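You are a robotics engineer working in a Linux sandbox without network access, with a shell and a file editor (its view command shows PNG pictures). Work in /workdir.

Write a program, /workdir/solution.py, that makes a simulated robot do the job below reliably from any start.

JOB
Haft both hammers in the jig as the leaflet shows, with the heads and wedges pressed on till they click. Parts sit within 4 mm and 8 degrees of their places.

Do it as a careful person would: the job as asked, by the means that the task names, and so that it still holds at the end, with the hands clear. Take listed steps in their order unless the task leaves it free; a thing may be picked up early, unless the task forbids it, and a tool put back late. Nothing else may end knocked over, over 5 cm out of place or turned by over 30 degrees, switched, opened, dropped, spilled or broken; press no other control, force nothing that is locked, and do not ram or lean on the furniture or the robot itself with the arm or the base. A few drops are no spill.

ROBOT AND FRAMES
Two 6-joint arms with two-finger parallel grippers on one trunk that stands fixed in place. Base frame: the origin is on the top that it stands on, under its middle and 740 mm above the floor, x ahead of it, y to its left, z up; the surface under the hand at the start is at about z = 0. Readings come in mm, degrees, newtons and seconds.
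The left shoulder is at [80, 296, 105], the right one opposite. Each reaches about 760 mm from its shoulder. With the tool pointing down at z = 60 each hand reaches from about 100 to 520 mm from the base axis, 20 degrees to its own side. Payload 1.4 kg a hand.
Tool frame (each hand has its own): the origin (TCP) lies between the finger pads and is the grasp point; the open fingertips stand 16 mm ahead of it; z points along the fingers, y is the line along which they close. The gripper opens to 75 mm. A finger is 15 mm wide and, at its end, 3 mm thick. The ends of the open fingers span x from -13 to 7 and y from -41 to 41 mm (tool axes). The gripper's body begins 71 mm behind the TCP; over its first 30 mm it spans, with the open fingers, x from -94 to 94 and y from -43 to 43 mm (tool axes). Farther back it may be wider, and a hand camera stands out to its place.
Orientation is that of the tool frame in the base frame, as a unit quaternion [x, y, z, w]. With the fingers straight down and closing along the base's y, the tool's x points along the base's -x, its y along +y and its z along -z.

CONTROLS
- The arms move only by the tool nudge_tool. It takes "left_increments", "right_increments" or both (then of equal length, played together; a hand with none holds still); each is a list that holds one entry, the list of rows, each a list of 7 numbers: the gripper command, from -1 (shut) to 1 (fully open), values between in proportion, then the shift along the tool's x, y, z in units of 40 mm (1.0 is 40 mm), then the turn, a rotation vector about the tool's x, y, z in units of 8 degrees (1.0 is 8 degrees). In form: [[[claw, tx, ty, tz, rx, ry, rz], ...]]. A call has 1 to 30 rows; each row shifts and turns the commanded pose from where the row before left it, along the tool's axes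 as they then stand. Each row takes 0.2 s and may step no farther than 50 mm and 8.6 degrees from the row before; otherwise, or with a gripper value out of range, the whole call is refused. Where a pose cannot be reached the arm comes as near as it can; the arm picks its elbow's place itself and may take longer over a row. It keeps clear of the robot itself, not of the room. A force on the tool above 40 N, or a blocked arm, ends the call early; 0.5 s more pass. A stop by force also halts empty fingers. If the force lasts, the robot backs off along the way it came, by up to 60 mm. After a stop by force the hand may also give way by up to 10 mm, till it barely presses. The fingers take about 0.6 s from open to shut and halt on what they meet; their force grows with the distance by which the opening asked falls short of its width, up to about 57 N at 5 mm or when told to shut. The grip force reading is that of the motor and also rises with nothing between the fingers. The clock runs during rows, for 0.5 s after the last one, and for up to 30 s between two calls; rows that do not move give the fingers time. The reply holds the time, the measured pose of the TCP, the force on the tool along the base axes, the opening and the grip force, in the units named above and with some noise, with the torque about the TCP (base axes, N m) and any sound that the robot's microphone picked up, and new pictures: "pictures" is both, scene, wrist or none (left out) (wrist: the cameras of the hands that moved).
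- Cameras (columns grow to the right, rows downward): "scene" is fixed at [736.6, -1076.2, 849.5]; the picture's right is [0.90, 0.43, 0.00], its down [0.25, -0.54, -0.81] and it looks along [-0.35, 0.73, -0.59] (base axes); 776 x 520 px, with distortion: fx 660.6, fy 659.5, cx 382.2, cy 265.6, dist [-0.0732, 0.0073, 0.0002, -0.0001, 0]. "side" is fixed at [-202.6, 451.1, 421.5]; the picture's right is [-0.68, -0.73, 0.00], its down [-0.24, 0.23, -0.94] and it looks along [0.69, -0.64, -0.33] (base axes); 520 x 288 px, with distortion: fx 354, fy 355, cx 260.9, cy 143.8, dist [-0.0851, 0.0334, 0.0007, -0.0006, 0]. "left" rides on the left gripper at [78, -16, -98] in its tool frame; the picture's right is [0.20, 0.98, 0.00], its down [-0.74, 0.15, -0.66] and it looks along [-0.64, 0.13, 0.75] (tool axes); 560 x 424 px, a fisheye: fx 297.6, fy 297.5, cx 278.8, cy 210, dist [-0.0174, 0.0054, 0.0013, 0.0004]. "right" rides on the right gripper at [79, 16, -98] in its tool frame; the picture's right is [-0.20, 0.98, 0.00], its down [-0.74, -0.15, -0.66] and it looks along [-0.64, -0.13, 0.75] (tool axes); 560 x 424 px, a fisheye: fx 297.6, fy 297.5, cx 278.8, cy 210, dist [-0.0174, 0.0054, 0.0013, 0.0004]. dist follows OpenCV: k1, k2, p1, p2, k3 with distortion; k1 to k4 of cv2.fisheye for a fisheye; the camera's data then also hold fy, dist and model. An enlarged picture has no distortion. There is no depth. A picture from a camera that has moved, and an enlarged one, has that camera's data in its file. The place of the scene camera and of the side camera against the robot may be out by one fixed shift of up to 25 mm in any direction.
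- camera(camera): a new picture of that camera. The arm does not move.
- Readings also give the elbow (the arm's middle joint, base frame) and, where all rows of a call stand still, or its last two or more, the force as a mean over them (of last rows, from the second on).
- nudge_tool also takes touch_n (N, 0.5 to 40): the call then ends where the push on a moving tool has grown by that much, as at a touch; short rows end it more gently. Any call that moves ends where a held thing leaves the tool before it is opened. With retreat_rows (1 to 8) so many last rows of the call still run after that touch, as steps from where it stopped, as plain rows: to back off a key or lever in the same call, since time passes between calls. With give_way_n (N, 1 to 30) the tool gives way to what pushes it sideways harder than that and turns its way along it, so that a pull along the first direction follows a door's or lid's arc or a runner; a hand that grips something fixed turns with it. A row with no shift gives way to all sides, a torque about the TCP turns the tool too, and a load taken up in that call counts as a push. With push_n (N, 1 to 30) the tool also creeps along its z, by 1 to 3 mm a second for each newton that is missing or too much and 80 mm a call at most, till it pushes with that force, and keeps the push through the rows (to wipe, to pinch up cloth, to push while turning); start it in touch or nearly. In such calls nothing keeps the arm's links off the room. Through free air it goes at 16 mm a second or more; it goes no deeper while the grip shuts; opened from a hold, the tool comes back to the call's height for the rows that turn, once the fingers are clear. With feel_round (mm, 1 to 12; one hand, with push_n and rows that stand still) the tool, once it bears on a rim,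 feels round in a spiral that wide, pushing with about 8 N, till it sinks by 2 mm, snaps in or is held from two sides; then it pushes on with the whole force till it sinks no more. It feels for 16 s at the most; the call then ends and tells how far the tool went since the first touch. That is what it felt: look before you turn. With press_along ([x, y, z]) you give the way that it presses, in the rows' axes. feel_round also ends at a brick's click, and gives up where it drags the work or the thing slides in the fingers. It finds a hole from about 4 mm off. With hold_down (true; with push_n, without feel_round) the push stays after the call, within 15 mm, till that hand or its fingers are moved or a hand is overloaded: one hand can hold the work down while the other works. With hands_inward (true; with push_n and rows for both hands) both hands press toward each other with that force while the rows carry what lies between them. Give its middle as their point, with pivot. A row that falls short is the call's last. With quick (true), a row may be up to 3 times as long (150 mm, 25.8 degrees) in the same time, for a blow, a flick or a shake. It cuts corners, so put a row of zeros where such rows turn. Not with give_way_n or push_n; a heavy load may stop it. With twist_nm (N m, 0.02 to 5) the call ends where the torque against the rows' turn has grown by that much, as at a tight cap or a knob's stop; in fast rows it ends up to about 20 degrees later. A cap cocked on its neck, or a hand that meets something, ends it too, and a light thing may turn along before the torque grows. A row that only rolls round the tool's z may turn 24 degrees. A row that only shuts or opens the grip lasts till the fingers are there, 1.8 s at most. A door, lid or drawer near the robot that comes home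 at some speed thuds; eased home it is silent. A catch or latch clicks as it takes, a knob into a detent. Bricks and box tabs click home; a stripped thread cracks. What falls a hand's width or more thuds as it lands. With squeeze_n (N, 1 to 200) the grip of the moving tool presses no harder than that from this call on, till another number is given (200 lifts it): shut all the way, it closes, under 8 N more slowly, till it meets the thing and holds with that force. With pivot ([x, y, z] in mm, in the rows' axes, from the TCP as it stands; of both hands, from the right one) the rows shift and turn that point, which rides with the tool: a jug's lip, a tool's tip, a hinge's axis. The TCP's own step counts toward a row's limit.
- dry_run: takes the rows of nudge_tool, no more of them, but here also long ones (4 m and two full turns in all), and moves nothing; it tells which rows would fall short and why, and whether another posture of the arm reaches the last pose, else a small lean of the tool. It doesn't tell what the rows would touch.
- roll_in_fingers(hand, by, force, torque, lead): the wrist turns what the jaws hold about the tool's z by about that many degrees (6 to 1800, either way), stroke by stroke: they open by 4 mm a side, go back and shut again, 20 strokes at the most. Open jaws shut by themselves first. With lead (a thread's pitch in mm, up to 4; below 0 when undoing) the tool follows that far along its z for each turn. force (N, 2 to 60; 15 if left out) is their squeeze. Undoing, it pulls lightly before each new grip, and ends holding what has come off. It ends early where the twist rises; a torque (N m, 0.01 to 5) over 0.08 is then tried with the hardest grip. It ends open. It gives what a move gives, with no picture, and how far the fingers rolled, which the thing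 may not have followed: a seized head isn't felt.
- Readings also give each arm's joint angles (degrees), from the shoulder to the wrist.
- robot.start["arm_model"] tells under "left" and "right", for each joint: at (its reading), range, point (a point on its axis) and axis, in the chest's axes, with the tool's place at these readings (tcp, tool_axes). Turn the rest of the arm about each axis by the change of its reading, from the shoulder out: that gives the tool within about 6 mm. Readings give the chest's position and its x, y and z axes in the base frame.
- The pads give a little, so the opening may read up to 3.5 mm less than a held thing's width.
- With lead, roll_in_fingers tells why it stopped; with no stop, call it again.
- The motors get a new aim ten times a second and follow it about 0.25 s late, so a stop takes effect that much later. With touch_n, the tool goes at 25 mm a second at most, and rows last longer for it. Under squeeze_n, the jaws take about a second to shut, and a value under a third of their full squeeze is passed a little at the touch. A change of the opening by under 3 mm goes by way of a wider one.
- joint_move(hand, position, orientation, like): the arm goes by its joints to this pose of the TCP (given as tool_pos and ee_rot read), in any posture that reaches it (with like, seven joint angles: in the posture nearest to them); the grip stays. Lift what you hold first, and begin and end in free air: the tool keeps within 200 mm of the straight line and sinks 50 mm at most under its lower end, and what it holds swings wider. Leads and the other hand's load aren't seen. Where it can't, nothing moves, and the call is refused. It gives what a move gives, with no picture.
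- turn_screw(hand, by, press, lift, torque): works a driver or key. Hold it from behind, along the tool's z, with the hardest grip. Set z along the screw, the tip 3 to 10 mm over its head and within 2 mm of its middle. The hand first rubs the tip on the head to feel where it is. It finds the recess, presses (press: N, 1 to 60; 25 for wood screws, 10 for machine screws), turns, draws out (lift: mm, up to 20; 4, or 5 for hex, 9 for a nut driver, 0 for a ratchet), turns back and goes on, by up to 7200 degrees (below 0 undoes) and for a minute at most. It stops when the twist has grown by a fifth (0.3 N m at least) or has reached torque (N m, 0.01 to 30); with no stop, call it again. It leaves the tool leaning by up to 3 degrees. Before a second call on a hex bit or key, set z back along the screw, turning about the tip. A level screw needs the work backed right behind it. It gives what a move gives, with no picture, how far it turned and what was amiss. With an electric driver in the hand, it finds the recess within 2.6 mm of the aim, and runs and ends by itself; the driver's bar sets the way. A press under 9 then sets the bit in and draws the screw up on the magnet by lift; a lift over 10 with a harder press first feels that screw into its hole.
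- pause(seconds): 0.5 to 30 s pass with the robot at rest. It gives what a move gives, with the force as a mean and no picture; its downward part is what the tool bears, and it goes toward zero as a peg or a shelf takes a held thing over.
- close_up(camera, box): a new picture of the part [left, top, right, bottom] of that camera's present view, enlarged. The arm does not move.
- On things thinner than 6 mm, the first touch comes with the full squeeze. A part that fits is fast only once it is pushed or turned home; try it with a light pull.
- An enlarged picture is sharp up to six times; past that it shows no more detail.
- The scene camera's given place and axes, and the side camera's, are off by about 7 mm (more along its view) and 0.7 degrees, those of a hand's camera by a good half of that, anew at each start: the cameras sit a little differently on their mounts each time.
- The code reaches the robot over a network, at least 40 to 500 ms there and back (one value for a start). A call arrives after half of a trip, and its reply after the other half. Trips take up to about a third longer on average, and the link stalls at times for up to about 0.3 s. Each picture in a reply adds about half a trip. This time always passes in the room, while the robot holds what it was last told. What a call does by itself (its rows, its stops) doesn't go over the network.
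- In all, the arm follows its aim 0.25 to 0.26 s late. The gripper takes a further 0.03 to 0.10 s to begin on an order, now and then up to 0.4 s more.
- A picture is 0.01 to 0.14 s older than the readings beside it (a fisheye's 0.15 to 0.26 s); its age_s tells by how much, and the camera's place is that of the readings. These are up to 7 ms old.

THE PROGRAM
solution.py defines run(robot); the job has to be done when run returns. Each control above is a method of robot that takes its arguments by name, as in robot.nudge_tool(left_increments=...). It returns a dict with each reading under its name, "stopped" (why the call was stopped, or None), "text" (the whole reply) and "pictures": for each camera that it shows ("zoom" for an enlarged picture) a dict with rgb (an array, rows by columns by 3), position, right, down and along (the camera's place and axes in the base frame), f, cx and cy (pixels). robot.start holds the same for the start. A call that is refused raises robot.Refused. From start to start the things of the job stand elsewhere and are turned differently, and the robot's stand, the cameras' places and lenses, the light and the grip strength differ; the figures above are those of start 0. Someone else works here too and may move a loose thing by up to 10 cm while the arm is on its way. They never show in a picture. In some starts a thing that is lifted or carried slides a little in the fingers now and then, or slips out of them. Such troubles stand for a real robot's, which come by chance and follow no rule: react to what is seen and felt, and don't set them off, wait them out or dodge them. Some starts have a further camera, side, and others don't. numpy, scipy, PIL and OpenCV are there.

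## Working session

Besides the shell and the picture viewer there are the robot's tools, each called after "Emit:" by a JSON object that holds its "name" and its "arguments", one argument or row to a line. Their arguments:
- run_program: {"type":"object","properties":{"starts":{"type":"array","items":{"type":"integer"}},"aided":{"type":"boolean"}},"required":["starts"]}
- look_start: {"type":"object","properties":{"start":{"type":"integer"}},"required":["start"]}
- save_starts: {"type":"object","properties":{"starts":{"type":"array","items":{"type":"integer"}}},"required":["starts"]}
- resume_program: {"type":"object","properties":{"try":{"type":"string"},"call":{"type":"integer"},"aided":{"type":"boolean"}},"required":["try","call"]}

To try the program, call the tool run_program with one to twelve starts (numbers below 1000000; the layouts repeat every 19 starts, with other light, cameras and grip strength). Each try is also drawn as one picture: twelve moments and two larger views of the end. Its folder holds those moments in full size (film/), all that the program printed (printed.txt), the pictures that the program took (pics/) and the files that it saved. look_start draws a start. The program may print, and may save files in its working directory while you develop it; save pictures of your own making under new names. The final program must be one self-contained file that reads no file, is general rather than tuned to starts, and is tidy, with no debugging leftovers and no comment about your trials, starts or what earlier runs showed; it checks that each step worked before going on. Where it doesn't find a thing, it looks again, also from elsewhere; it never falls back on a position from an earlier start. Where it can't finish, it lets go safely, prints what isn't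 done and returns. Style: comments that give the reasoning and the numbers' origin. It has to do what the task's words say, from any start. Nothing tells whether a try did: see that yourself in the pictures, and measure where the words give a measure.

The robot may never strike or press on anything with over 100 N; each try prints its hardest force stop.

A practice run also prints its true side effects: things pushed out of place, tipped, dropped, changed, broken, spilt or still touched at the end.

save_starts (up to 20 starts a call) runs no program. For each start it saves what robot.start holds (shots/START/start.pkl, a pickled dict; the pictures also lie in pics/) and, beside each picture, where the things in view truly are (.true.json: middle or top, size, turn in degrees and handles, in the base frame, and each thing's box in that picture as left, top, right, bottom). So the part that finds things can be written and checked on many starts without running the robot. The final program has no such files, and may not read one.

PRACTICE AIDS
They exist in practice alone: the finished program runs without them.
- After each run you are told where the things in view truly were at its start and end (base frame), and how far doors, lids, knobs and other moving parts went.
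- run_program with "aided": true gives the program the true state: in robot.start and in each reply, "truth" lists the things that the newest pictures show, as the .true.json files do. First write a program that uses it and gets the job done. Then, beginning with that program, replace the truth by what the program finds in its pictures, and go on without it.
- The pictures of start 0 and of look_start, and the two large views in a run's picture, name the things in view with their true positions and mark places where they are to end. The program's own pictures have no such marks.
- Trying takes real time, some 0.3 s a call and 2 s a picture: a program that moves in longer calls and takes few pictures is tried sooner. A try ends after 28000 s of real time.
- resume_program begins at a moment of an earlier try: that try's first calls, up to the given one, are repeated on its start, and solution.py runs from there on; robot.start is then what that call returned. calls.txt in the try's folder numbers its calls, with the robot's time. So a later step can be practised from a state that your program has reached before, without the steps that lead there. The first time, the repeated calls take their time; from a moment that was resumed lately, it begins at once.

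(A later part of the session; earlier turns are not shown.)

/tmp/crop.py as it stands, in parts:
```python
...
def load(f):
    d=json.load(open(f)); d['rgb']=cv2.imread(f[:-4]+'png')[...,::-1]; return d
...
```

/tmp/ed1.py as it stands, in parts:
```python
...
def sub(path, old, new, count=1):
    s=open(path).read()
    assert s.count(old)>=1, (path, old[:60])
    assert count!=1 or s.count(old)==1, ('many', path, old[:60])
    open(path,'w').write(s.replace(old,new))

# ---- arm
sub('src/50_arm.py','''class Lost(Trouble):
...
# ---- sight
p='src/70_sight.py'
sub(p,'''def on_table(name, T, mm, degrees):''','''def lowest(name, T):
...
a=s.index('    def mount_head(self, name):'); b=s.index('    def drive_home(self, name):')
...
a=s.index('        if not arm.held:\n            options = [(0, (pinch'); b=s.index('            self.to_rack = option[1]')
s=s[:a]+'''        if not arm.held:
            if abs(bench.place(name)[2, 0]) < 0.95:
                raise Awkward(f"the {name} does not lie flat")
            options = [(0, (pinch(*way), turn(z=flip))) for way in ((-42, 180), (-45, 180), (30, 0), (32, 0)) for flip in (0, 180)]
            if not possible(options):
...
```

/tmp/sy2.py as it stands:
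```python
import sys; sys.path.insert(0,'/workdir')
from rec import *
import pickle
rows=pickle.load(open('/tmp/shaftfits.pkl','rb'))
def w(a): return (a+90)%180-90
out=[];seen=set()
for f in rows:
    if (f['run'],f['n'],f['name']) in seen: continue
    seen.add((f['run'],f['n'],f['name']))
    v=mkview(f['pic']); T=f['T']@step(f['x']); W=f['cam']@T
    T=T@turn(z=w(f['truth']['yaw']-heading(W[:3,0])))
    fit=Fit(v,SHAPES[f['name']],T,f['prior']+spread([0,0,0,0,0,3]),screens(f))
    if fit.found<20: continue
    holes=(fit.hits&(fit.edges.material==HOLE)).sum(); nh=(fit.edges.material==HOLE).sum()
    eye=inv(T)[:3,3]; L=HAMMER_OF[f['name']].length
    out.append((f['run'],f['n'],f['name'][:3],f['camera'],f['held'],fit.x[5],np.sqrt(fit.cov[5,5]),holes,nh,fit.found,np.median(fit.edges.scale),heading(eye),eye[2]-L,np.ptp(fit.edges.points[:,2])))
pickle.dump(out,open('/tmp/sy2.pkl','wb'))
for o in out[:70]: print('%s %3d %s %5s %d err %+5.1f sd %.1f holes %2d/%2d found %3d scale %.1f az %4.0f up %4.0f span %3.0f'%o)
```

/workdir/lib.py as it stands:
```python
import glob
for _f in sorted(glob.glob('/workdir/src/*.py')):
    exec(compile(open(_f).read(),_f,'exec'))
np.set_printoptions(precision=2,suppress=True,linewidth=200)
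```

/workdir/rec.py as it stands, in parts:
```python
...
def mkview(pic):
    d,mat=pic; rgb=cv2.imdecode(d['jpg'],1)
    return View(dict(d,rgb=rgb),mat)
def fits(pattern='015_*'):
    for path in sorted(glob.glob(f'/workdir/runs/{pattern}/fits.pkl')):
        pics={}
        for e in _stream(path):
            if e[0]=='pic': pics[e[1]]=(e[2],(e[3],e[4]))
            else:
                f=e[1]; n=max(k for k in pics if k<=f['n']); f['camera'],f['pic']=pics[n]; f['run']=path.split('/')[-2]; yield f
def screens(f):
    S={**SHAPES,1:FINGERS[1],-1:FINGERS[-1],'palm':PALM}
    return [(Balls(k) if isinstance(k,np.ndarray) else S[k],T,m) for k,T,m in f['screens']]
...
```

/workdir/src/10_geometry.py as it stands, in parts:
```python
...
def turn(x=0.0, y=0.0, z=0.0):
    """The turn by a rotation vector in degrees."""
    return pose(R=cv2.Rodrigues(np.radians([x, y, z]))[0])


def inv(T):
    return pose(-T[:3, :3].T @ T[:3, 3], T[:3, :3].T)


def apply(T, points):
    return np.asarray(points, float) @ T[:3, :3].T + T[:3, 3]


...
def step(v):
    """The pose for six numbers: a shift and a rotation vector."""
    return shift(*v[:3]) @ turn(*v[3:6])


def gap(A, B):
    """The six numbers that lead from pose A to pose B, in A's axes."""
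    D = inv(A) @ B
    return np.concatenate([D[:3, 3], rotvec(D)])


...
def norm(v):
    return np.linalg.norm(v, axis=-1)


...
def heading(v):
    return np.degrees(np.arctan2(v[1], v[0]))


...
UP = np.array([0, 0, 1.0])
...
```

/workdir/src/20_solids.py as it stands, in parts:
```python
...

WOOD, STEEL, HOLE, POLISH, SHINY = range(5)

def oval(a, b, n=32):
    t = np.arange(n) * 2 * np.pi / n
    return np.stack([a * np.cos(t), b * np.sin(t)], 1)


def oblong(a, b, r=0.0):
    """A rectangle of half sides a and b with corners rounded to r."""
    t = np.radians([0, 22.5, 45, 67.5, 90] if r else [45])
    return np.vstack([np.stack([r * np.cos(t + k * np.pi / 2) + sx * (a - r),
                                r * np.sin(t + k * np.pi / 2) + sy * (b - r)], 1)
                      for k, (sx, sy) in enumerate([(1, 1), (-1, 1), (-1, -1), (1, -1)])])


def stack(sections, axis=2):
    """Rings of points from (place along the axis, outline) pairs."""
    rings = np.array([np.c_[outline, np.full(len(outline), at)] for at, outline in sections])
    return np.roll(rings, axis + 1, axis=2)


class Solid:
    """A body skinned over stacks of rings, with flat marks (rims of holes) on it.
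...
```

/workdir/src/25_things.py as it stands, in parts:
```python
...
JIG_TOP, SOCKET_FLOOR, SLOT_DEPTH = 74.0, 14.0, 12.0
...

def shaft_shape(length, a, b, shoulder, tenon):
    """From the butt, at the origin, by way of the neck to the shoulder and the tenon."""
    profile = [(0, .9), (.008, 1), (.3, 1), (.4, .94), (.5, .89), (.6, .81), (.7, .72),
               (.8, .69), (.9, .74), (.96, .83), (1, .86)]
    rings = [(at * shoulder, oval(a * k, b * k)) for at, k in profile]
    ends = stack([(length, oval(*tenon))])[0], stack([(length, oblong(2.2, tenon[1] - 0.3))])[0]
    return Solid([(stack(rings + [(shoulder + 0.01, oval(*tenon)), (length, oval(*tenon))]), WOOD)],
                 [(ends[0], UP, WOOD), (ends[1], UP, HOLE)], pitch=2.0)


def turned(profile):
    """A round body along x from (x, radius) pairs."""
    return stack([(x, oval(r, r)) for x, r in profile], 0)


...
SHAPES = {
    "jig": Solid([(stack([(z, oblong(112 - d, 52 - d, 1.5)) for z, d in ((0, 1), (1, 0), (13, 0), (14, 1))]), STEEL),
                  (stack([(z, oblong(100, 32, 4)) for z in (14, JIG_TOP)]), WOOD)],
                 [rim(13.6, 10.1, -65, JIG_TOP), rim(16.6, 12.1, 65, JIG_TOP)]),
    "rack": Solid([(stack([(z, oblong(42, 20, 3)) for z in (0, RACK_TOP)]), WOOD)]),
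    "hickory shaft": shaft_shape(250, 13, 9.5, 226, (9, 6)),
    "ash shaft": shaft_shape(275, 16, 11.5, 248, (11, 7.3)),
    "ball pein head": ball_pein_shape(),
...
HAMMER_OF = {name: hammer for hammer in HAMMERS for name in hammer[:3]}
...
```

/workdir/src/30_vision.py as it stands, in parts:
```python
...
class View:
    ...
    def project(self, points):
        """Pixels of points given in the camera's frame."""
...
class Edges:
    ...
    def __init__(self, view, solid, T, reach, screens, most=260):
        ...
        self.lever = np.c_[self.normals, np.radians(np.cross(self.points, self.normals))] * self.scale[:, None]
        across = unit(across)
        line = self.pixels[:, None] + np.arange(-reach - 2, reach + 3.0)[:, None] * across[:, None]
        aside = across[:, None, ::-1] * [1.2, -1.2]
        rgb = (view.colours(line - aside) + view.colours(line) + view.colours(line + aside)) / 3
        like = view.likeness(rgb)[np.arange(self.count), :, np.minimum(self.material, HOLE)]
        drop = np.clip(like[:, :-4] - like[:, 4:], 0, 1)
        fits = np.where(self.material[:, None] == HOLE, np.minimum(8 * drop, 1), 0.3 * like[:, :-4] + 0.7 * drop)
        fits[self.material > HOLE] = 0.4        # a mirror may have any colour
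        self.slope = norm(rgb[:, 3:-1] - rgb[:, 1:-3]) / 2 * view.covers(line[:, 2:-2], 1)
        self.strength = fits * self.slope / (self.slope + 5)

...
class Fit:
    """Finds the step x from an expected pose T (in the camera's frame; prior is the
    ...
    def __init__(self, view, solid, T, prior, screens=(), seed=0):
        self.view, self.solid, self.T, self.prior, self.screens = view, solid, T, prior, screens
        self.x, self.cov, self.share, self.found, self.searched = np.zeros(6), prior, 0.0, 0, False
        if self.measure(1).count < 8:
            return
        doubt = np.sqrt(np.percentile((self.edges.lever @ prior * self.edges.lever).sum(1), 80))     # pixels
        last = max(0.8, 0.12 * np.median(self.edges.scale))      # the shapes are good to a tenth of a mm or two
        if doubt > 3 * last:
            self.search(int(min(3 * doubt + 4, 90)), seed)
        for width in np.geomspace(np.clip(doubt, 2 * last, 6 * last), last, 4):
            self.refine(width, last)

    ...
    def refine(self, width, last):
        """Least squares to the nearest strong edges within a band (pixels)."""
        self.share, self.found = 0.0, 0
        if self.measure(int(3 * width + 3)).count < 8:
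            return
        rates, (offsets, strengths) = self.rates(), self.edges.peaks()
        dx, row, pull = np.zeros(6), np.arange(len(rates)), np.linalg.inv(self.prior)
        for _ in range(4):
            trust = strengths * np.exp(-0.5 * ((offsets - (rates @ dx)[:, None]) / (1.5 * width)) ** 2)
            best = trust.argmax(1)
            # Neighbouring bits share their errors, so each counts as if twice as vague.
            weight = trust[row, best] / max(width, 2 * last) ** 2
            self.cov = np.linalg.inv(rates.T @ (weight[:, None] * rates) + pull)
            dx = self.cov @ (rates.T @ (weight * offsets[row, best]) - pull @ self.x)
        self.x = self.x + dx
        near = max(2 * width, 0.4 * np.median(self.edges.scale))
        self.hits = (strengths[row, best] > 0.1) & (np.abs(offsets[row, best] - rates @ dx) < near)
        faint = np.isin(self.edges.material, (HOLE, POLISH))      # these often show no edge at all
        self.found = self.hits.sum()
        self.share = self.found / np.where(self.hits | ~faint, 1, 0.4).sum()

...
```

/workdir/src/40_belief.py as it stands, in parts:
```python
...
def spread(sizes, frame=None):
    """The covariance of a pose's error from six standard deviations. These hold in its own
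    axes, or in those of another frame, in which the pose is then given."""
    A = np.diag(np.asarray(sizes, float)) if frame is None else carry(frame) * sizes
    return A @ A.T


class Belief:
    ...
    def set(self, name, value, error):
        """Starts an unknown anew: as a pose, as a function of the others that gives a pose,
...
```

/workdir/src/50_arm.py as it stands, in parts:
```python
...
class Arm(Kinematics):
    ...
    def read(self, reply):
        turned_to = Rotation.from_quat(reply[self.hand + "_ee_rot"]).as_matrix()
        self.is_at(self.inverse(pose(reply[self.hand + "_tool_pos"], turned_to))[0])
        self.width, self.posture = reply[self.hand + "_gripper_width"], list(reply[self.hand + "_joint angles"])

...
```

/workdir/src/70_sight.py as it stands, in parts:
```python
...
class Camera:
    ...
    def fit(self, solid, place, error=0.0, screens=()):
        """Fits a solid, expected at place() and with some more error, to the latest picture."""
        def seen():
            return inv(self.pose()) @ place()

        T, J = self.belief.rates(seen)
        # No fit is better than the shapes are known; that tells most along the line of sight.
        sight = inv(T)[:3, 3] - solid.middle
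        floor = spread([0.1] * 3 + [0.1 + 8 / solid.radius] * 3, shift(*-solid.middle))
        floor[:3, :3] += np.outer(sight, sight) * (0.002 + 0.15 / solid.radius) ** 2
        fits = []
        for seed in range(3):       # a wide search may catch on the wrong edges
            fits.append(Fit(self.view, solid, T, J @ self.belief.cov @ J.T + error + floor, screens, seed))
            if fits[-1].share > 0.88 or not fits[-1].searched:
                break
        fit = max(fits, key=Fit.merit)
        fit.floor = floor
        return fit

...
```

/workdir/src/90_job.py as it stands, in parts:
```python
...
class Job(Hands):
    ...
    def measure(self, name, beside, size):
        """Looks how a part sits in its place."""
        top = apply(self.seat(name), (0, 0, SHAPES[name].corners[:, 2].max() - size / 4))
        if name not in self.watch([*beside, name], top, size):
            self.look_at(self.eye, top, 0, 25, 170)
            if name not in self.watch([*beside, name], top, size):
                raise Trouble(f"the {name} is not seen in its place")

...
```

View /workdir/v/a.png

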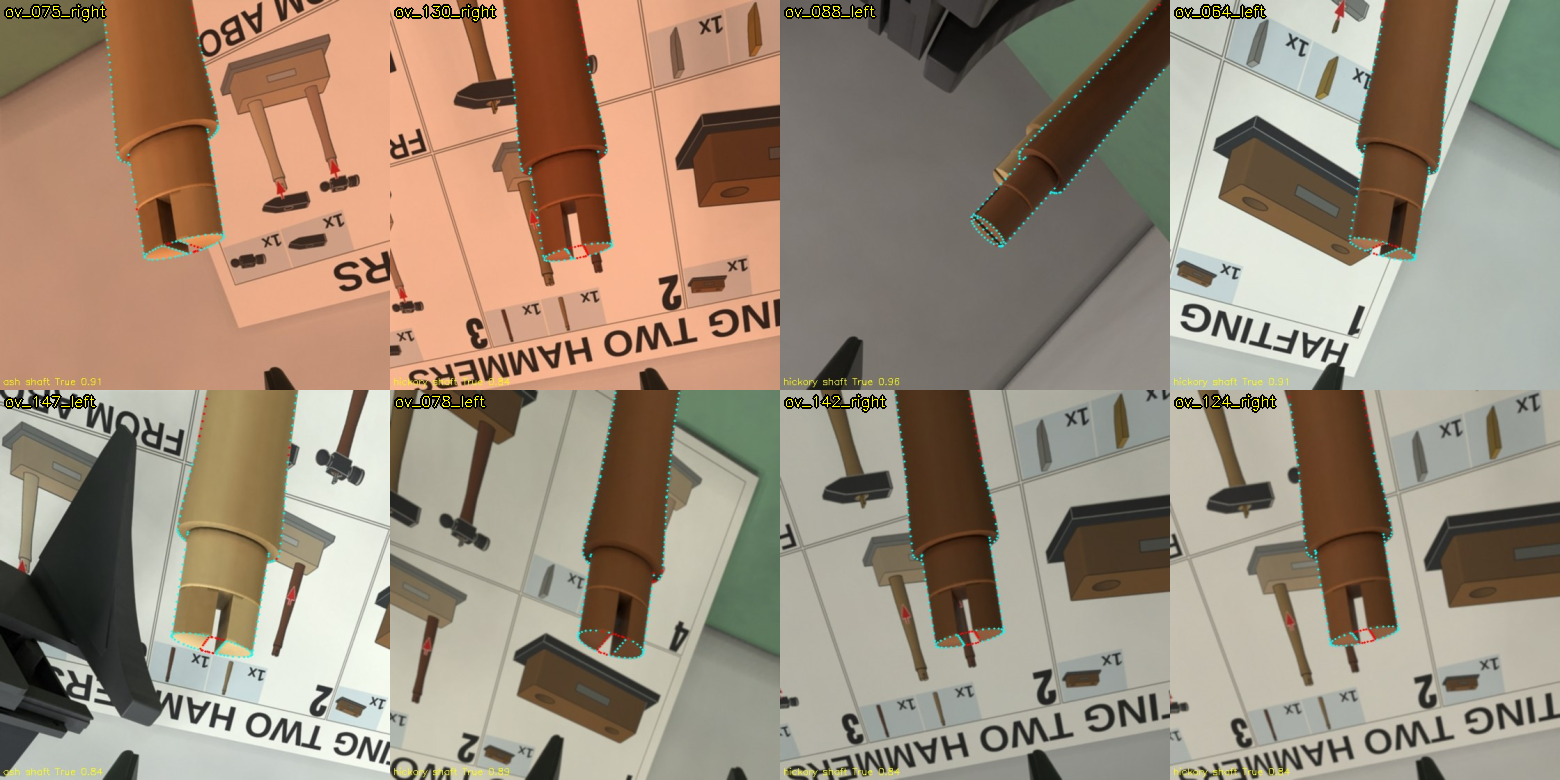

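```bash
cd /workdir && python3 - <<'E'
exec(open('/tmp/ed1.py').read().split('# ---- arm')[0])
sub('src/20_solids.py',"WOOD, STEEL, HOLE, POLISH, SHINY = range(5)","WOOD, STEEL, HOLE, POLISH, SHINY, CUT = range(6)")
sub('src/25_things.py','''    ends = stack([(length, oval(*tenon))])[0], stack([(length, oblong(2.2, tenon[1] - 0.3))])[0]
    return Solid([(stack(rings + [(shoulder + 0.01, oval(*tenon)), (length, oval(*tenon))]), WOOD)],
                 [(ends[0], UP, WOOD), (ends[1], UP, HOLE)], pitch=2.0)''','''    side = tenon[1] - 0.2       # the slot, 4.4 mm wide, is cut right through the tenon
    marks = [(stack([(length, outline)])[0], UP, kind) for outline, kind in ((oval(*tenon), WOOD), (oblong(2.2, side), CUT))]
    marks += [(np.insert(oblong(2.2, SLOT_DEPTH / 2) + [0, length - SLOT_DEPTH / 2], 1, y, axis=1), (0, np.sign(y), 0), CUT)
              for y in (-side, side)]
    return Solid([(stack(rings + [(shoulder + 0.01, oval(*tenon)), (length, oval(*tenon))]), WOOD)], marks, pitch=1.5)''')
sub('src/30_vision.py',"(HOLE, POLISH))","(HOLE, POLISH, CUT))")
sub('src/30_vision.py',"# a mirror may have any colour","# a mirror may have any colour, and so may what shows through a cut")
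E
sed -i 's/material==HOLE/material==CUT/g; s/^for o in out.*//' /tmp/sy2.py; cat >> /tmp/sy2.py <<'E'
for k in('hic','ash'):
  for r in out:
    if r[2]==k and r[8]>=8 and r[10]>4: print('%s %3d %s %5s %d err %+5.1f sd %.1f holes %2d/%2d found %3d scale %.1f az %4.0f up %4.0f span %3.0f'%r)
import collections
G=collections.defaultdict(list)
for r in out: G[(r[2],r[3]=='scene',r[4],min(r[7]//8,3),r[10]>4)].append((r[5],r[6]))
for k in sorted(G): a=np.array(G[k]); print(k,len(a),'rms %.1f max %.1f sd %.1f'%(np.sqrt((a[:,0]**2).mean()),abs(a[:,0]).max(),a[:,1].mean()))
E
OMP_NUM_THREADS=1 python3 /tmp/sy2.py
```

```text
025_start19  88 hic  left 1 err  -0.1 sd 2.8 holes 19/20 found 175 scale 5.0 az -171 up   43 span  85
025_start19 130 hic right 0 err  +0.7 sd 1.5 holes 22/38 found 152 scale 5.8 az  -96 up   48 span  66
025_start20  51 hic right 1 err  -0.4 sd 2.8 holes 22/22 found 179 scale 4.8 az    4 up   72 span  88
025_start20  74 hic  left 0 err  +3.4 sd 1.3 holes 29/40 found 165 scale 5.8 az  -71 up   48 span  64
025_start21  85 hic  left 1 err  +0.8 sd 2.0 holes 21/22 found 178 scale 5.4 az  173 up   49 span  77
025_start21 116 hic right 0 err  -2.3 sd 1.4 holes 21/37 found 152 scale 5.7 az  -93 up   47 span  66
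025_start21 117 hic  left 0 err  -0.9 sd 1.4 holes 22/22 found 146 scale 5.5 az  168 up  -63 span  53
025_start22  89 hic  left 1 err  -0.2 sd 1.8 holes 38/39 found 138 scale 5.3 az -171 up   47 span  78
025_start22 124 hic right 0 err  -2.9 sd 1.4 holes 25/40 found 152 scale 5.7 az  -98 up   51 span  63
025_start23  83 hic  left 0 err  +2.4 sd 1.1 holes 31/40 found 172 scale 5.7 az  -60 up   51 span  66
025_start24 118 hic  left 1 err  -1.7 sd 1.8 holes 39/41 found 146 scale 5.3 az -169 up   48 span  83
025_start24 142 hic right 0 err  -2.3 sd 1.4 holes 26/39 found 155 scale 5.7 az  -98 up   51 span  64
025_start25  55 hic right 1 err  -1.4 sd 2.4 holes 21/21 found 174 scale 5.1 az    2 up   60 span  83
025_start25  78 hic  left 0 err  +2.1 sd 1.2 holes 27/41 found 184 scale 5.5 az  -71 up   67 span  81
025_start26  54 hic right 1 err  -0.6 sd 2.7 holes 20/20 found 168 scale 5.0 az    3 up   56 span  85
025_start26  77 hic  left 0 err  +2.8 sd 1.2 holes 27/40 found 159 scale 5.8 az  -71 up   51 span  64
025_start27 101 hic  left 1 err  -0.8 sd 2.0 holes 35/40 found 138 scale 5.2 az -170 up   47 span  83
025_start27 132 hic right 0 err  -2.2 sd 1.4 holes 24/38 found 156 scale 5.7 az  -98 up   51 span  64
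025_start28  86 hic right 1 err  -1.7 sd 3.0 holes 20/20 found 174 scale 4.9 az    3 up   74 span  83
025_start28 111 hic  left 0 err  +2.5 sd 1.2 holes 27/40 found 152 scale 5.9 az  -72 up   47 span  64
025_start30 114 hic  left 1 err  -3.1 sd 1.1 holes 30/40 found 189 scale 5.3 az -132 up   53 span  84
025_start30 145 hic right 0 err  +1.5 sd 1.2 holes 26/41 found 179 scale 5.5 az  -66 up   65 span  76
025_start30 146 hic  left 0 err  -1.2 sd 0.8 holes 19/22 found 141 scale 5.3 az -149 up -118 span  59
025_start32  64 hic  left 0 err  +3.0 sd 1.2 holes 30/41 found 170 scale 5.8 az  -65 up   51 span  64
025_start19  75 ash right 0 err  -1.0 sd 0.9 holes 37/45 found 182 scale 5.8 az -115 up   49 span  66
025_start20  90 ash right 1 err  -2.6 sd 1.8 holes 26/26 found 200 scale 5.1 az    5 up   47 span  85
025_start20 130 ash  left 0 err  +0.7 sd 1.1 holes 26/35 found 183 scale 5.1 az  -92 up   60 span  88
025_start21  71 ash right 0 err  -1.3 sd 1.0 holes 36/44 found 171 scale 5.9 az -112 up   47 span  63
025_start22  73 ash right 0 err  -1.1 sd 1.0 holes 37/45 found 174 scale 5.9 az -116 up   50 span  64
025_start23  99 ash right 1 err  -2.1 sd 1.7 holes 41/44 found 203 scale 5.1 az   10 up   47 span  76
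025_start23 126 ash  left 0 err  +1.7 sd 1.1 holes 30/41 found 166 scale 5.7 az  -80 up   51 span  67
025_start23 127 ash right 0 err  +1.3 sd 1.3 holes 16/16 found 106 scale 5.4 az   14 up  -89 span  50
025_start24 105 ash right 0 err  -0.8 sd 1.0 holes 35/45 found 174 scale 5.8 az -117 up   53 span  66
025_start25  94 ash right 1 err  -1.0 sd 1.7 holes 40/44 found 175 scale 5.1 az   10 up   52 span  74
025_start25 120 ash  left 0 err  -1.2 sd 1.1 holes 28/40 found 182 scale 5.1 az  -88 up   66 span  85
025_start25 121 ash right 0 err  +0.1 sd 1.0 holes 20/21 found 125 scale 5.4 az   18 up  -85 span  53
025_start26  93 ash right 1 err  -1.8 sd 1.9 holes 24/25 found 187 scale 5.1 az    6 up   47 span  77
025_start26 123 ash  left 0 err  +1.3 sd 1.0 holes 28/41 found 164 scale 5.6 az  -93 up   53 span  66
025_start27  87 ash right 0 err  -1.1 sd 1.0 holes 36/44 found 172 scale 5.8 az -117 up   52 span  64
025_start28 127 ash right 1 err  -1.5 sd 1.7 holes 32/32 found 193 scale 5.1 az   10 up   51 span  73
025_start28 153 ash  left 0 err  -1.3 sd 1.0 holes 37/40 found 167 scale 5.6 az  -90 up   46 span  69
025_start28 154 ash right 0 err  -0.1 sd 1.3 holes 16/16 found 109 scale 5.4 az   18 up  -84 span  50
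025_start30  99 ash right 0 err  +1.1 sd 1.0 holes 29/43 found 168 scale 5.3 az  -91 up   65 span  79
025_start30 100 ash  left 0 err  -0.4 sd 0.9 holes 20/22 found 138 scale 5.2 az -156 up -138 span  60
025_start32  78 ash right 1 err  -2.9 sd 2.2 holes 25/25 found 195 scale 5.0 az    3 up   43 span  83
025_start32 147 ash  left 0 err  +1.5 sd 1.0 holes 31/43 found 172 scale 5.6 az  -80 up   50 span  69
025_start32 148 ash right 0 err  -0.1 sd 0.9 holes 20/22 found 140 scale 5.4 az   50 up  -85 span  55
('ash', False, False, np.int64(0), np.False_) 105 rms 2.8 max 8.4 sd 2.7
('ash', False, False, np.int64(0), np.True_) 10 rms 2.0 max 4.1 sd 1.8
('ash', False, False, np.int64(1), np.False_) 101 rms 2.0 max 6.9 sd 1.8
('ash', False, False, np.int64(2), np.False_) 128 rms 1.5 max 5.3 sd 1.6
('ash', False, False, np.int64(2), np.True_) 5 rms 0.6 max 1.3 sd 1.1
('ash', False, False, 3, np.False_) 27 rms 1.7 max 3.5 sd 1.6
('ash', False, False, 3, np.True_) 12 rms 1.2 max 1.7 sd 1.0
('ash', False, True, np.int64(0), np.False_) 48 rms 1.6 max 6.9 sd 2.2
('ash', False, True, np.int64(0), np.True_) 20 rms 0.8 max 1.4 sd 1.9
('ash', False, True, np.int64(3), np.True_) 6 rms 2.1 max 2.9 sd 1.8
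('ash', True, False, np.int64(0), np.False_) 15 rms 3.0 max 3.4 sd 1.4
('ash', True, False, np.int64(1), np.False_) 2 rms 3.0 max 3.2 sd 1.2
('ash', True, False, np.int64(2), np.False_) 4 rms 2.3 max 2.6 sd 1.2
('ash', True, True, np.int64(0), np.False_) 21 rms 1.3 max 2.1 sd 1.6
('ash', True, True, np.int64(0), np.True_) 1 rms 0.5 max 0.5 sd 3.0
('ash', True, True, np.int64(3), np.False_) 3 rms 0.3 max 0.4 sd 1.6
('hic', False, False, np.int64(0), np.False_) 114 rms 1.9 max 6.1 sd 3.3
('hic', False, False, np.int64(0), np.True_) 10 rms 0.7 max 1.4 sd 2.2
('hic', False, False, np.int64(1), np.False_) 45 rms 1.5 max 3.6 sd 2.4
('hic', False, False, np.int64(2), np.False_) 65 rms 1.5 max 3.3 sd 1.9
('hic', False, False, np.int64(2), np.True_) 4 rms 1.4 max 2.3 sd 1.3
('hic', False, False, np.int64(3), np.False_) 14 rms 1.5 max 2.0 sd 1.9
('hic', False, False, np.int64(3), np.True_) 10 rms 2.6 max 3.4 sd 1.3
('hic', False, True, np.int64(0), np.False_) 41 rms 1.3 max 4.8 sd 2.7
('hic', False, True, np.int64(0), np.True_) 12 rms 0.3 max 0.6 sd 2.6
('hic', False, True, np.int64(2), np.True_) 6 rms 1.0 max 1.7 sd 2.6
('hic', False, True, 3, np.True_) 4 rms 1.8 max 3.1 sd 1.7
('hic', True, False, np.int64(0), np.False_) 1 rms 5.4 max 5.4 sd 1.8
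('hic', True, True, np.int64(0), np.False_) 26 rms 1.5 max 2.5 sd 1.3
('hic', True, True, np.int64(2), np.False_) 2 rms 0.4 max 0.5 sd 1.7
```

```bash
cd /workdir && cat > /tmp/sy3.py <<'E'
import sys; sys.path.insert(0,'/workdir')
from rec import *
import pickle
rows=pickle.load(open('/tmp/shaftfits.pkl','rb'))
def w(a): return (a+90)%180-90
ims=[]
for run,n in [('025_start20',74),('025_start32',64),('025_start22',124),('025_start27',132),('025_start19',75),('025_start23',126)]:
    f=[f for f in rows if f['run']==run and f['n']==n][0]
    v=mkview(f['pic']); T=f['T']@step(f['x']); W=f['cam']@T
    T=T@turn(z=w(f['truth']['yaw']-heading(W[:3,0])))
    fit=Fit(v,SHAPES[f['name']],T,f['prior']+spread([0,0,0,0,0,3]),screens(f))
    L=HAMMER_OF[f['name']].length; c=v.project(apply(T@step(fit.x),(0,0,L-14)))
    raw=cv2.imdecode(f['pic'][0]['jpg'],1)[...,::-1]
    k=3.0; M=np.array([[k,0,260-k*c[0]],[0,k,260-k*c[1]]]); im=cv2.warpAffine(np.ascontiguousarray(raw),M,(520,520),flags=cv2.INTER_CUBIC)
    fit.measure(2)
    for u,ok in zip(fit.edges.pixels,fit.edges.material): cv2.circle(im,tuple(((M@np.r_[u,1])*8).round().astype(int)),10,(255,255,0) if ok!=CUT else (0,255,255),-1,cv2.LINE_AA,3)
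    cv2.putText(im,f'{run} {fit.x[5]:.1f}',(4,20),0,.6,(0,0,255),1); ims.append(im)
cv2.imwrite('v/a.png',np.vstack([np.hstack(ims[:3]),np.hstack(ims[3:])]))
E
python3 /tmp/sy3.py
```

```text
(no output)
```

View /workdir/v/a.png

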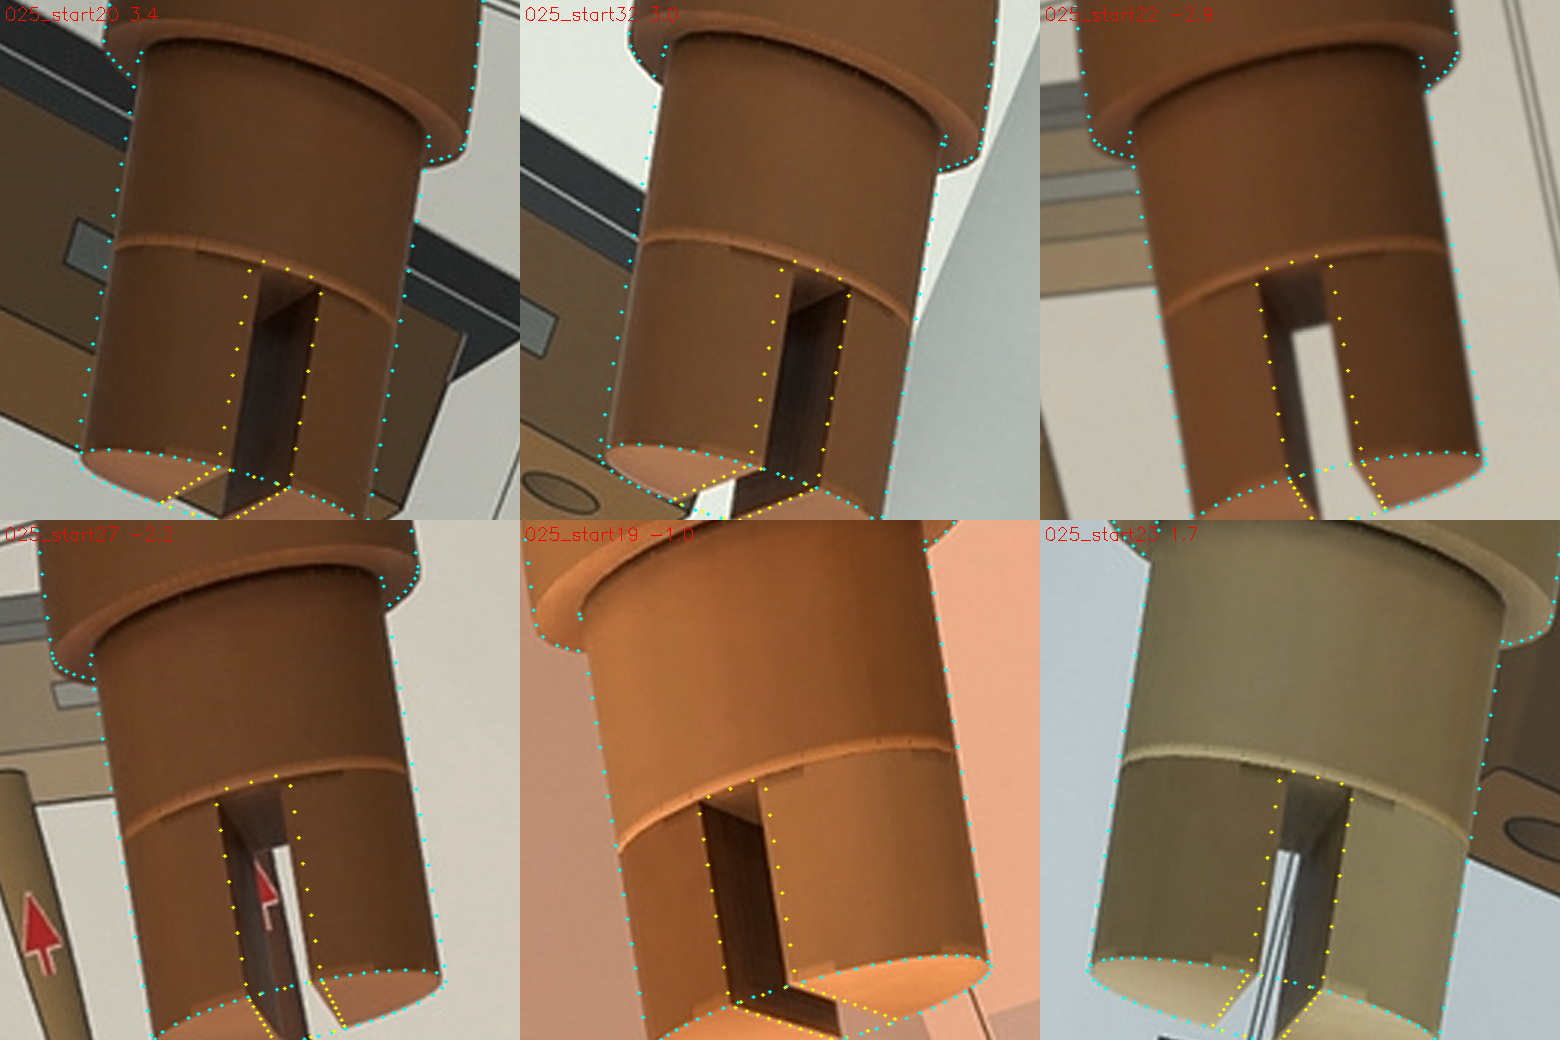

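```bash
cd /workdir && cat > /tmp/sy4.py <<'E'
import sys; sys.path.insert(0,'/workdir')
from rec import *
import pickle,inspect,lib,rec
rows=pickle.load(open('/tmp/shaftfits.pkl','rb'))
keys={(r[0],r[1],r[2]) for r in pickle.load(open('/tmp/sy2.pkl','rb')) if r[8]>=8 and r[10]>4}
def w(a): return (a+90)%180-90
data=[];seen=set()
for f in rows:
    k=(f['run'],f['n'],f['name'][:3])
    if k in seen or k not in keys: continue
    seen.add(k); T=f['T']@step(f['x']); W=f['cam']@T
    data.append((f,mkview(f['pic']),T@turn(z=w(f['truth']['yaw']-heading(W[:3,0])))))
src=open('src/25_things.py').read(); src=src[src.index('def shaft_shape'):src.index('def turned')]
for name,args,tenons in [('hickory shaft',(250,13,9.5,226),[(9,6),(8.8,6),(8.8,5.8)]),('ash shaft',(275,16,11.5,248),[(11,7.3),(10.9,7.3),(10.9,7.1)])]:
  for tenon in tenons:
    for h in (1.7,1.8,1.9,2.0):
        g=dict(vars(lib)); exec(src.replace('2.2',str(h)),g); S=g['shaft_shape'](*args,tenon); e=[];sh=[];held=[]
        for f,v,T in data:
            if f['name']!=name: continue
            fit=Fit(v,S,T,f['prior']+spread([0,0,0,0,0,5]),screens(f)); e.append(fit.x[5]); sh.append(fit.share); held.append(f['held'])
        e=np.array(e);held=np.array(held); print(name,tenon,h,'rms free %.2f held %.2f max %.1f share %.3f'%(np.sqrt((e[~held]**2).mean()),np.sqrt((e[held]**2).mean()),abs(e).max(),np.mean(sh)))
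E
OMP_NUM_THREADS=1 python3 /tmp/sy4.py
```

```text
hickory shaft (9, 6) 1.7 rms free 1.13 held 5.85 max 18.1 share 0.898
hickory shaft (9, 6) 1.8 rms free 0.64 held 7.24 max 17.4 share 0.898
hickory shaft (9, 6) 1.9 rms free 0.62 held 6.50 max 19.6 share 0.899
hickory shaft (9, 6) 2.0 rms free 0.90 held 6.31 max 18.9 share 0.898
hickory shaft (8.8, 6) 1.7 rms free 1.67 held 7.65 max 18.3 share 0.917
hickory shaft (8.8, 6) 1.8 rms free 1.07 held 5.81 max 17.7 share 0.909
hickory shaft (8.8, 6) 1.9 rms free 1.16 held 6.12 max 18.8 share 0.910
hickory shaft (8.8, 6) 2.0 rms free 1.64 held 5.68 max 17.1 share 0.908
hickory shaft (8.8, 5.8) 1.7 rms free 1.94 held 5.42 max 14.4 share 0.916
hickory shaft (8.8, 5.8) 1.8 rms free 1.48 held 5.04 max 13.8 share 0.912
hickory shaft (8.8, 5.8) 1.9 rms free 1.59 held 5.37 max 14.4 share 0.909
hickory shaft (8.8, 5.8) 2.0 rms free 1.89 held 5.41 max 14.5 share 0.912
ash shaft (11, 7.3) 1.7 rms free 0.84 held 2.07 max 2.9 share 0.926
ash shaft (11, 7.3) 1.8 rms free 0.47 held 1.78 max 2.5 share 0.929
ash shaft (11, 7.3) 1.9 rms free 0.44 held 2.06 max 3.0 share 0.926
ash shaft (11, 7.3) 2.0 rms free 0.46 held 1.83 max 2.7 share 0.924
ash shaft (10.9, 7.3) 1.7 rms free 1.06 held 2.26 max 3.0 share 0.938
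ash shaft (10.9, 7.3) 1.8 rms free 0.52 held 2.35 max 3.0 share 0.938
ash shaft (10.9, 7.3) 1.9 rms free 0.45 held 2.22 max 3.0 share 0.933
ash shaft (10.9, 7.3) 2.0 rms free 0.47 held 1.95 max 2.7 share 0.935
ash shaft (10.9, 7.1) 1.7 rms free 1.35 held 4.57 max 6.7 share 0.936
ash shaft (10.9, 7.1) 1.8 rms free 1.05 held 4.42 max 6.7 share 0.940
ash shaft (10.9, 7.1) 1.9 rms free 1.03 held 4.18 max 6.5 share 0.939
ash shaft (10.9, 7.1) 2.0 rms free 1.03 held 4.27 max 5.7 share 0.938
```

```bash
cd /workdir && cat > /tmp/sy5.py <<'E'
exec(open('/tmp/sy4.py').read().split("for name,args")[0])
for name,args,tenon in [('hickory shaft',(250,13,9.5,226),(9,6)),('ash shaft',(275,16,11.5,248),(11,7.3))]:
  for top in('CUT','HOLE'):
    for h,pitch in ((1.85,1.5),(1.85,2.0),(2.2,2.0)):
        g=dict(vars(lib)); exec(src.replace('side), CUT','side), '+top).replace('2.2',str(h)).replace('pitch=1.5','pitch=%s'%pitch),g); S=g['shaft_shape'](*args,tenon); e=[];sh=[];held=[];e0=[]
        for f,v,T in data:
            if f['name']!=name: continue
            fit=Fit(v,S,T,f['prior']+spread([0,0,0,0,0,5]),screens(f)); e.append(fit.x[5]); sh.append(fit.share); held.append(f['held'])
            fit=Fit(v,S,f['T'],f['prior'],screens(f)); e0.append(gap(T,f['T']@step(fit.x))[5])
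        e=np.array(e);e0=np.array(e0);held=np.array(held); print(name,top,h,pitch,'rms free %.2f %.2f share %.3f'%(np.sqrt((e[~held]**2).mean()),np.sqrt((e0[~held]**2).mean()),np.mean(sh)),'held',e[held].round(),e0[held].round())
E
OMP_NUM_THREADS=1 python3 /tmp/sy5.py
```

```text
hickory shaft CUT 1.85 1.5 rms free 0.57 1.31 share 0.896 held [ -0.  -1.   1. -18.  -5.  -0.  -0.  -0.  -2.  -2.] [ 2.  2.  3.  4.  5.  0.  2.  5. -1. -2.]
hickory shaft CUT 1.85 2.0 rms free 0.51 1.35 share 0.904 held [ 0. -2.  1. -6.  0. -0. -0.  0. -2. -2.] [ 1.  2.  3.  4.  5. -0.  3.  1. -0. -3.]
hickory shaft CUT 2.2 2.0 rms free 2.24 2.57 share 0.891 held [ 0. -2.  1. -2.  0. -0. -0.  0. -2. -3.] [ 1.  3.  3.  6.  9. -0.  3.  3.  2. -4.]
hickory shaft HOLE 1.85 1.5 rms free 0.70 1.21 share 0.886 held [ 0. -1.  1. -1. -5.  0. -0. -2. -2. -2.] [ 2.  2.  2.  0.  3.  0.  2.  4. -0. -2.]
hickory shaft HOLE 1.85 2.0 rms free 0.66 1.24 share 0.897 held [ 1. -2.  1. -2. -1. -0. -0. -1. -1. -2.] [ 2.  2.  3.  2.  3.  0.  3.  1.  2. -3.]
hickory shaft HOLE 2.2 2.0 rms free 2.30 2.57 share 0.881 held [ 0. -2.  1. -1. -0.  0. -0. -1. -1. -3.] [ 1.  3.  3.  3.  3.  0.  3.  3.  2. -4.]
ash shaft CUT 1.85 1.5 rms free 0.38 0.50 share 0.924 held [-3. -2. -1. -3. -2. -1.] [-1. -3. -1.  0. -2.  0.]
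ash shaft CUT 1.85 2.0 rms free 0.37 0.57 share 0.914 held [-3. -3. -2. -2. -2. -1.] [-1. -3. -3. -0. -2.  0.]
ash shaft CUT 2.2 2.0 rms free 1.15 1.08 share 0.910 held [-2. -3. -1. -3. -2. -4.] [-1. -2. -4. -0. -2.  0.]
ash shaft HOLE 1.85 1.5 rms free 0.38 0.52 share 0.913 held [-1. -2. -1. -1. -1. -0.] [-1. -2. -1.  0. -2.  0.]
ash shaft HOLE 1.85 2.0 rms free 0.42 0.58 share 0.900 held [-1. -3. -2. -2. -2. -1.] [-1. -2. -1. -0. -1.  0.]
ash shaft HOLE 2.2 2.0 rms free 0.98 1.01 share 0.894 held [-2. -3. -2. -3. -2. -1.] [-1. -2. -1. -0. -1.  1.]
```

```bash
cd /workdir && python3 - <<'E'
exec(open('/tmp/ed1.py').read().split('# ---- arm')[0])
sub('src/25_things.py','''    side = tenon[1] - 0.2       # the slot, 4.4 mm wide, is cut right through the tenon
    marks = [(stack([(length, outline)])[0], UP, kind) for outline, kind in ((oval(*tenon), WOOD), (oblong(2.2, side), CUT))]
    marks += [(np.insert(oblong(2.2, SLOT_DEPTH / 2) + [0, length - SLOT_DEPTH / 2], 1, y, axis=1), (0, np.sign(y), 0), CUT)
              for y in (-side, side)]
    return Solid([(stack(rings + [(shoulder + 0.01, oval(*tenon)), (length, oval(*tenon))]), WOOD)], marks, pitch=1.5)''',
'''    slot, side = 1.85, tenon[1] - 0.2       # the slot is cut right through the tenon
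    marks = [(stack([(length, outline)])[0], UP, kind) for outline, kind in ((oval(*tenon), WOOD), (oblong(slot, side), HOLE))]
    marks += [(np.insert(oblong(slot, SLOT_DEPTH / 2) + [0, length - SLOT_DEPTH / 2], 1, y, axis=1), (0, np.sign(y), 0), CUT)
              for y in (-side, side)]
    return Solid([(stack(rings + [(shoulder + 0.01, oval(*tenon)), (length, oval(*tenon))]), WOOD)], marks, pitch=2.0)''')
sub('src/30_vision.py',"self.x, self.cov, self.share, self.found, self.searched = np.zeros(6), prior, 0.0, 0, False","self.x, self.cov, self.searched = np.zeros(6), prior, False\n        self.share, self.found, self.marks = 0.0, 0, 0")
sub('src/30_vision.py',"        self.found = self.hits.sum()\n","        self.found, self.marks = self.hits.sum(), (self.hits & faint).sum()\n")
sub('src/70_sight.py',"""        fit.floor = floor
        return fit""","""        if CUT in solid.material:       # a shaft's oval outline misleads by degrees as to its turn; its slot does not
            floor[5, 5] += (1 if fit.marks >= 12 else 20) ** 2
        fit.floor = floor
        return fit""")
E
cat > /tmp/hy.py <<'E'
import sys; sys.path.insert(0,'/workdir')
from rec import *
import pickle,collections
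def w(a): return (a+90)%180-90
rows=[];seen=set()
for f in fits('025_*'):
    if not isinstance(f['name'],str) or 'head' not in f['name'] or not f['truth'] or f['truth']['centre'][2]<200 or f['share']<0.6: continue
    k=(f['run'],f['n'],f['name'])
    if k in seen: continue
    seen.add(k); rows.append(f)
pickle.dump(rows,open('/tmp/headfits.pkl','wb'))
G=collections.defaultdict(list)
for f in rows:
    v=mkview(f['pic']); T=f['T']@step(f['x']); W=f['cam']@T
    if W[2,2]<0.98: continue
    T=T@turn(z=w(f['truth']['yaw']-heading(W[:3,0])))
    fit=Fit(v,SHAPES[f['name']],T,f['prior']+spread([0,0,0,0,0,4]),screens(f))
    if fit.found<20: continue
    eye=inv(T)[:3,3]
    G[(f['name'][:5],f['camera'],f['held'],int(round(heading(eye)/20)*20),int(round(np.degrees(np.arctan2(eye[2],norm(eye[:2])))/15)*15))].append((fit.x[5],np.sqrt(fit.cov[5,5]),fit.share,f['run'][9:],f['n']))
for k in sorted(G):
    a=np.array([g[:3] for g in G[k]])
    if len(a)>=3: print(k,len(a),'mean %.1f sd %.1f formal %.1f share %.2f'%(a[:,0].mean(),a[:,0].std(),a[:,1].mean(),a[:,2].mean()),G[k][0][3:])
E
OMP_NUM_THREADS=1 python3 /tmp/hy.py
```

```text
('ball ', 'left', False, -120, 15) 6 mean -0.2 sd 0.3 formal 0.5 share 0.93 ('20', 184)
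('ball ', 'left', False, -80, 0) 3 mean -0.8 sd 0.1 formal 0.7 share 0.94 ('26', 212)
('ball ', 'left', False, -80, 30) 12 mean -0.5 sd 0.3 formal 0.7 share 0.94 ('23', 198)
('ball ', 'left', False, 180, 0) 9 mean -0.9 sd 1.0 formal 0.6 share 0.79 ('19', 391)
('ball ', 'left', True, -180, -15) 9 mean -0.3 sd 0.3 formal 0.5 share 0.78 ('19', 308)
('ball ', 'left', True, -160, -15) 3 mean -0.4 sd 0.3 formal 0.6 share 0.94 ('30', 312)
('ball ', 'left', True, -60, 0) 15 mean 0.5 sd 0.9 formal 1.0 share 0.96 ('25', 159)
('ball ', 'left', True, -60, 15) 13 mean -0.1 sd 0.4 formal 0.9 share 0.96 ('20', 160)
('ball ', 'left', True, 160, -15) 3 mean 0.0 sd 0.2 formal 0.3 share 0.96 ('21', 550)
('ball ', 'left', True, 180, -15) 25 mean -0.5 sd 0.7 formal 0.4 share 0.82 ('19', 273)
('ball ', 'right', False, -100, 30) 14 mean -0.7 sd 0.4 formal 0.7 share 0.95 ('19', 390)
('ball ', 'right', False, 20, 0) 17 mean 0.2 sd 0.4 formal 0.4 share 0.98 ('20', 185)
('ball ', 'right', True, -60, -15) 19 mean -0.6 sd 0.5 formal 0.9 share 0.98 ('21', 549)
('ball ', 'right', True, -60, 0) 21 mean -0.8 sd 0.3 formal 0.9 share 0.99 ('19', 272)
('ball ', 'right', True, 0, -15) 3 mean -0.1 sd 0.0 formal 0.4 share 0.88 ('23', 174)
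('ball ', 'right', True, 20, -15) 25 mean 0.3 sd 0.3 formal 0.5 share 0.89 ('20', 161)
('cross', 'left', False, -140, 0) 6 mean 0.1 sd 0.2 formal 0.2 share 0.96 ('19', 832)
('cross', 'left', False, -80, 0) 3 mean 0.9 sd 0.2 formal 1.5 share 0.91 ('26', 454)
('cross', 'left', False, -60, 0) 5 mean -1.7 sd 3.2 formal 1.3 share 0.79 ('20', 341)
('cross', 'left', False, 140, 0) 4 mean -0.1 sd 0.1 formal 0.3 share 0.82 ('21', 861)
('cross', 'left', False, 140, 15) 4 mean -0.9 sd 0.1 formal 0.2 share 0.88 ('19', 800)
('cross', 'left', True, -160, -15) 9 mean 1.4 sd 1.5 formal 0.7 share 0.75 ('19', 206)
('cross', 'left', True, -140, -15) 8 mean 0.9 sd 0.4 formal 0.9 share 0.85 ('30', 195)
('cross', 'left', True, -80, 0) 23 mean 5.4 sd 1.1 formal 1.7 share 0.83 ('32', 424)
('cross', 'left', True, -60, 0) 47 mean 2.0 sd 1.5 formal 1.0 share 0.87 ('20', 299)
('cross', 'left', True, -60, 15) 16 mean 1.1 sd 1.4 formal 1.3 share 0.84 ('20', 262)
('cross', 'left', True, 140, -15) 3 mean -0.4 sd 0.2 formal 0.4 share 0.98 ('21', 285)
('cross', 'left', True, 160, -15) 16 mean -0.2 sd 0.3 formal 0.2 share 0.93 ('19', 169)
('cross', 'left', True, 180, -15) 6 mean -0.1 sd 0.3 formal 0.2 share 0.94 ('21', 158)
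('cross', 'left', True, 180, 0) 7 mean 1.9 sd 0.7 formal 0.8 share 0.77 ('21', 192)
('cross', 'right', False, -100, 15) 8 mean -0.5 sd 0.2 formal 0.5 share 0.79 ('19', 802)
('cross', 'right', False, -100, 30) 6 mean -0.6 sd 0.3 formal 0.4 share 0.85 ('19', 799)
('cross', 'right', False, -80, 0) 6 mean -0.2 sd 1.1 formal 1.6 share 0.93 ('21', 348)
('cross', 'right', False, 40, 0) 8 mean 2.6 sd 1.4 formal 0.9 share 0.94 ('20', 342)
('cross', 'right', True, -60, -15) 38 mean 1.1 sd 1.3 formal 1.3 share 0.95 ('21', 157)
('cross', 'right', True, -60, 0) 14 mean 0.4 sd 1.1 formal 1.1 share 0.94 ('19', 168)
('cross', 'right', True, 0, -15) 23 mean 0.4 sd 0.7 formal 0.4 share 0.84 ('20', 267)
('cross', 'right', True, 20, -15) 9 mean 1.3 sd 1.3 formal 0.4 share 0.75 ('20', 263)
('cross', 'right', True, 40, -15) 24 mean 2.3 sd 1.4 formal 0.6 share 0.92 ('20', 300)
('cross', 'right', True, 40, 0) 3 mean 3.4 sd 1.0 formal 0.7 share 0.85 ('20', 324)
('cross', 'right', True, 60, -15) 4 mean 3.6 sd 1.2 formal 0.7 share 0.91 ('32', 717)
```

```bash
cd /workdir && cat > /tmp/hy3.py <<'E'
import sys; sys.path.insert(0,'/workdir')
from rec import *
import pickle
rows=pickle.load(open('/tmp/headfits.pkl','rb'))
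def w(a): return (a+90)%180-90
ims=[]
for run,n in [('32',424),('20',299),('20',300),('32',717),('19',169),('19',799)]:
    f=[f for f in rows if f['run']=='025_start'+run and f['n']==n and 'cross' in f['name']][0]
    v=mkview(f['pic']); T=f['T']@step(f['x']); W=f['cam']@T
    T=T@turn(z=w(f['truth']['yaw']-heading(W[:3,0])))
    fit=Fit(v,SHAPES[f['name']],T,f['prior']+spread([0,0,0,0,0,4]),screens(f))
    P=v.project(apply(T@step(fit.x),SHAPES[f['name']].corners)); c=(P.min(0)+P.max(0))/2
    raw=cv2.imdecode(f['pic'][0]['jpg'],1)[...,::-1]; raw=(255*(raw/255)**0.6).astype(np.uint8)
    k=min(740/np.ptp(P[:,0]),380/np.ptp(P[:,1])); M=np.array([[k,0,390-k*c[0]],[0,k,200-k*c[1]]]); im=cv2.warpAffine(np.ascontiguousarray(raw),M,(780,400),flags=cv2.INTER_CUBIC)
    fit.measure(2)
    for u,ok in zip(fit.edges.pixels,fit.edges.material): cv2.circle(im,tuple(((M@np.r_[u,1])*8).round().astype(int)),10,(255,255,0) if ok==STEEL else (0,255,255),-1,cv2.LINE_AA,3)
    cv2.putText(im,f'{run} {n} {fit.x[5]:.1f}',(4,20),0,.6,(0,0,255),1); ims.append(im)
cv2.imwrite('v/a.png',np.vstack([np.hstack(ims[i:i+2]) for i in(0,2,4)]))
E
python3 /tmp/hy3.py
```

```text
(no output)
```

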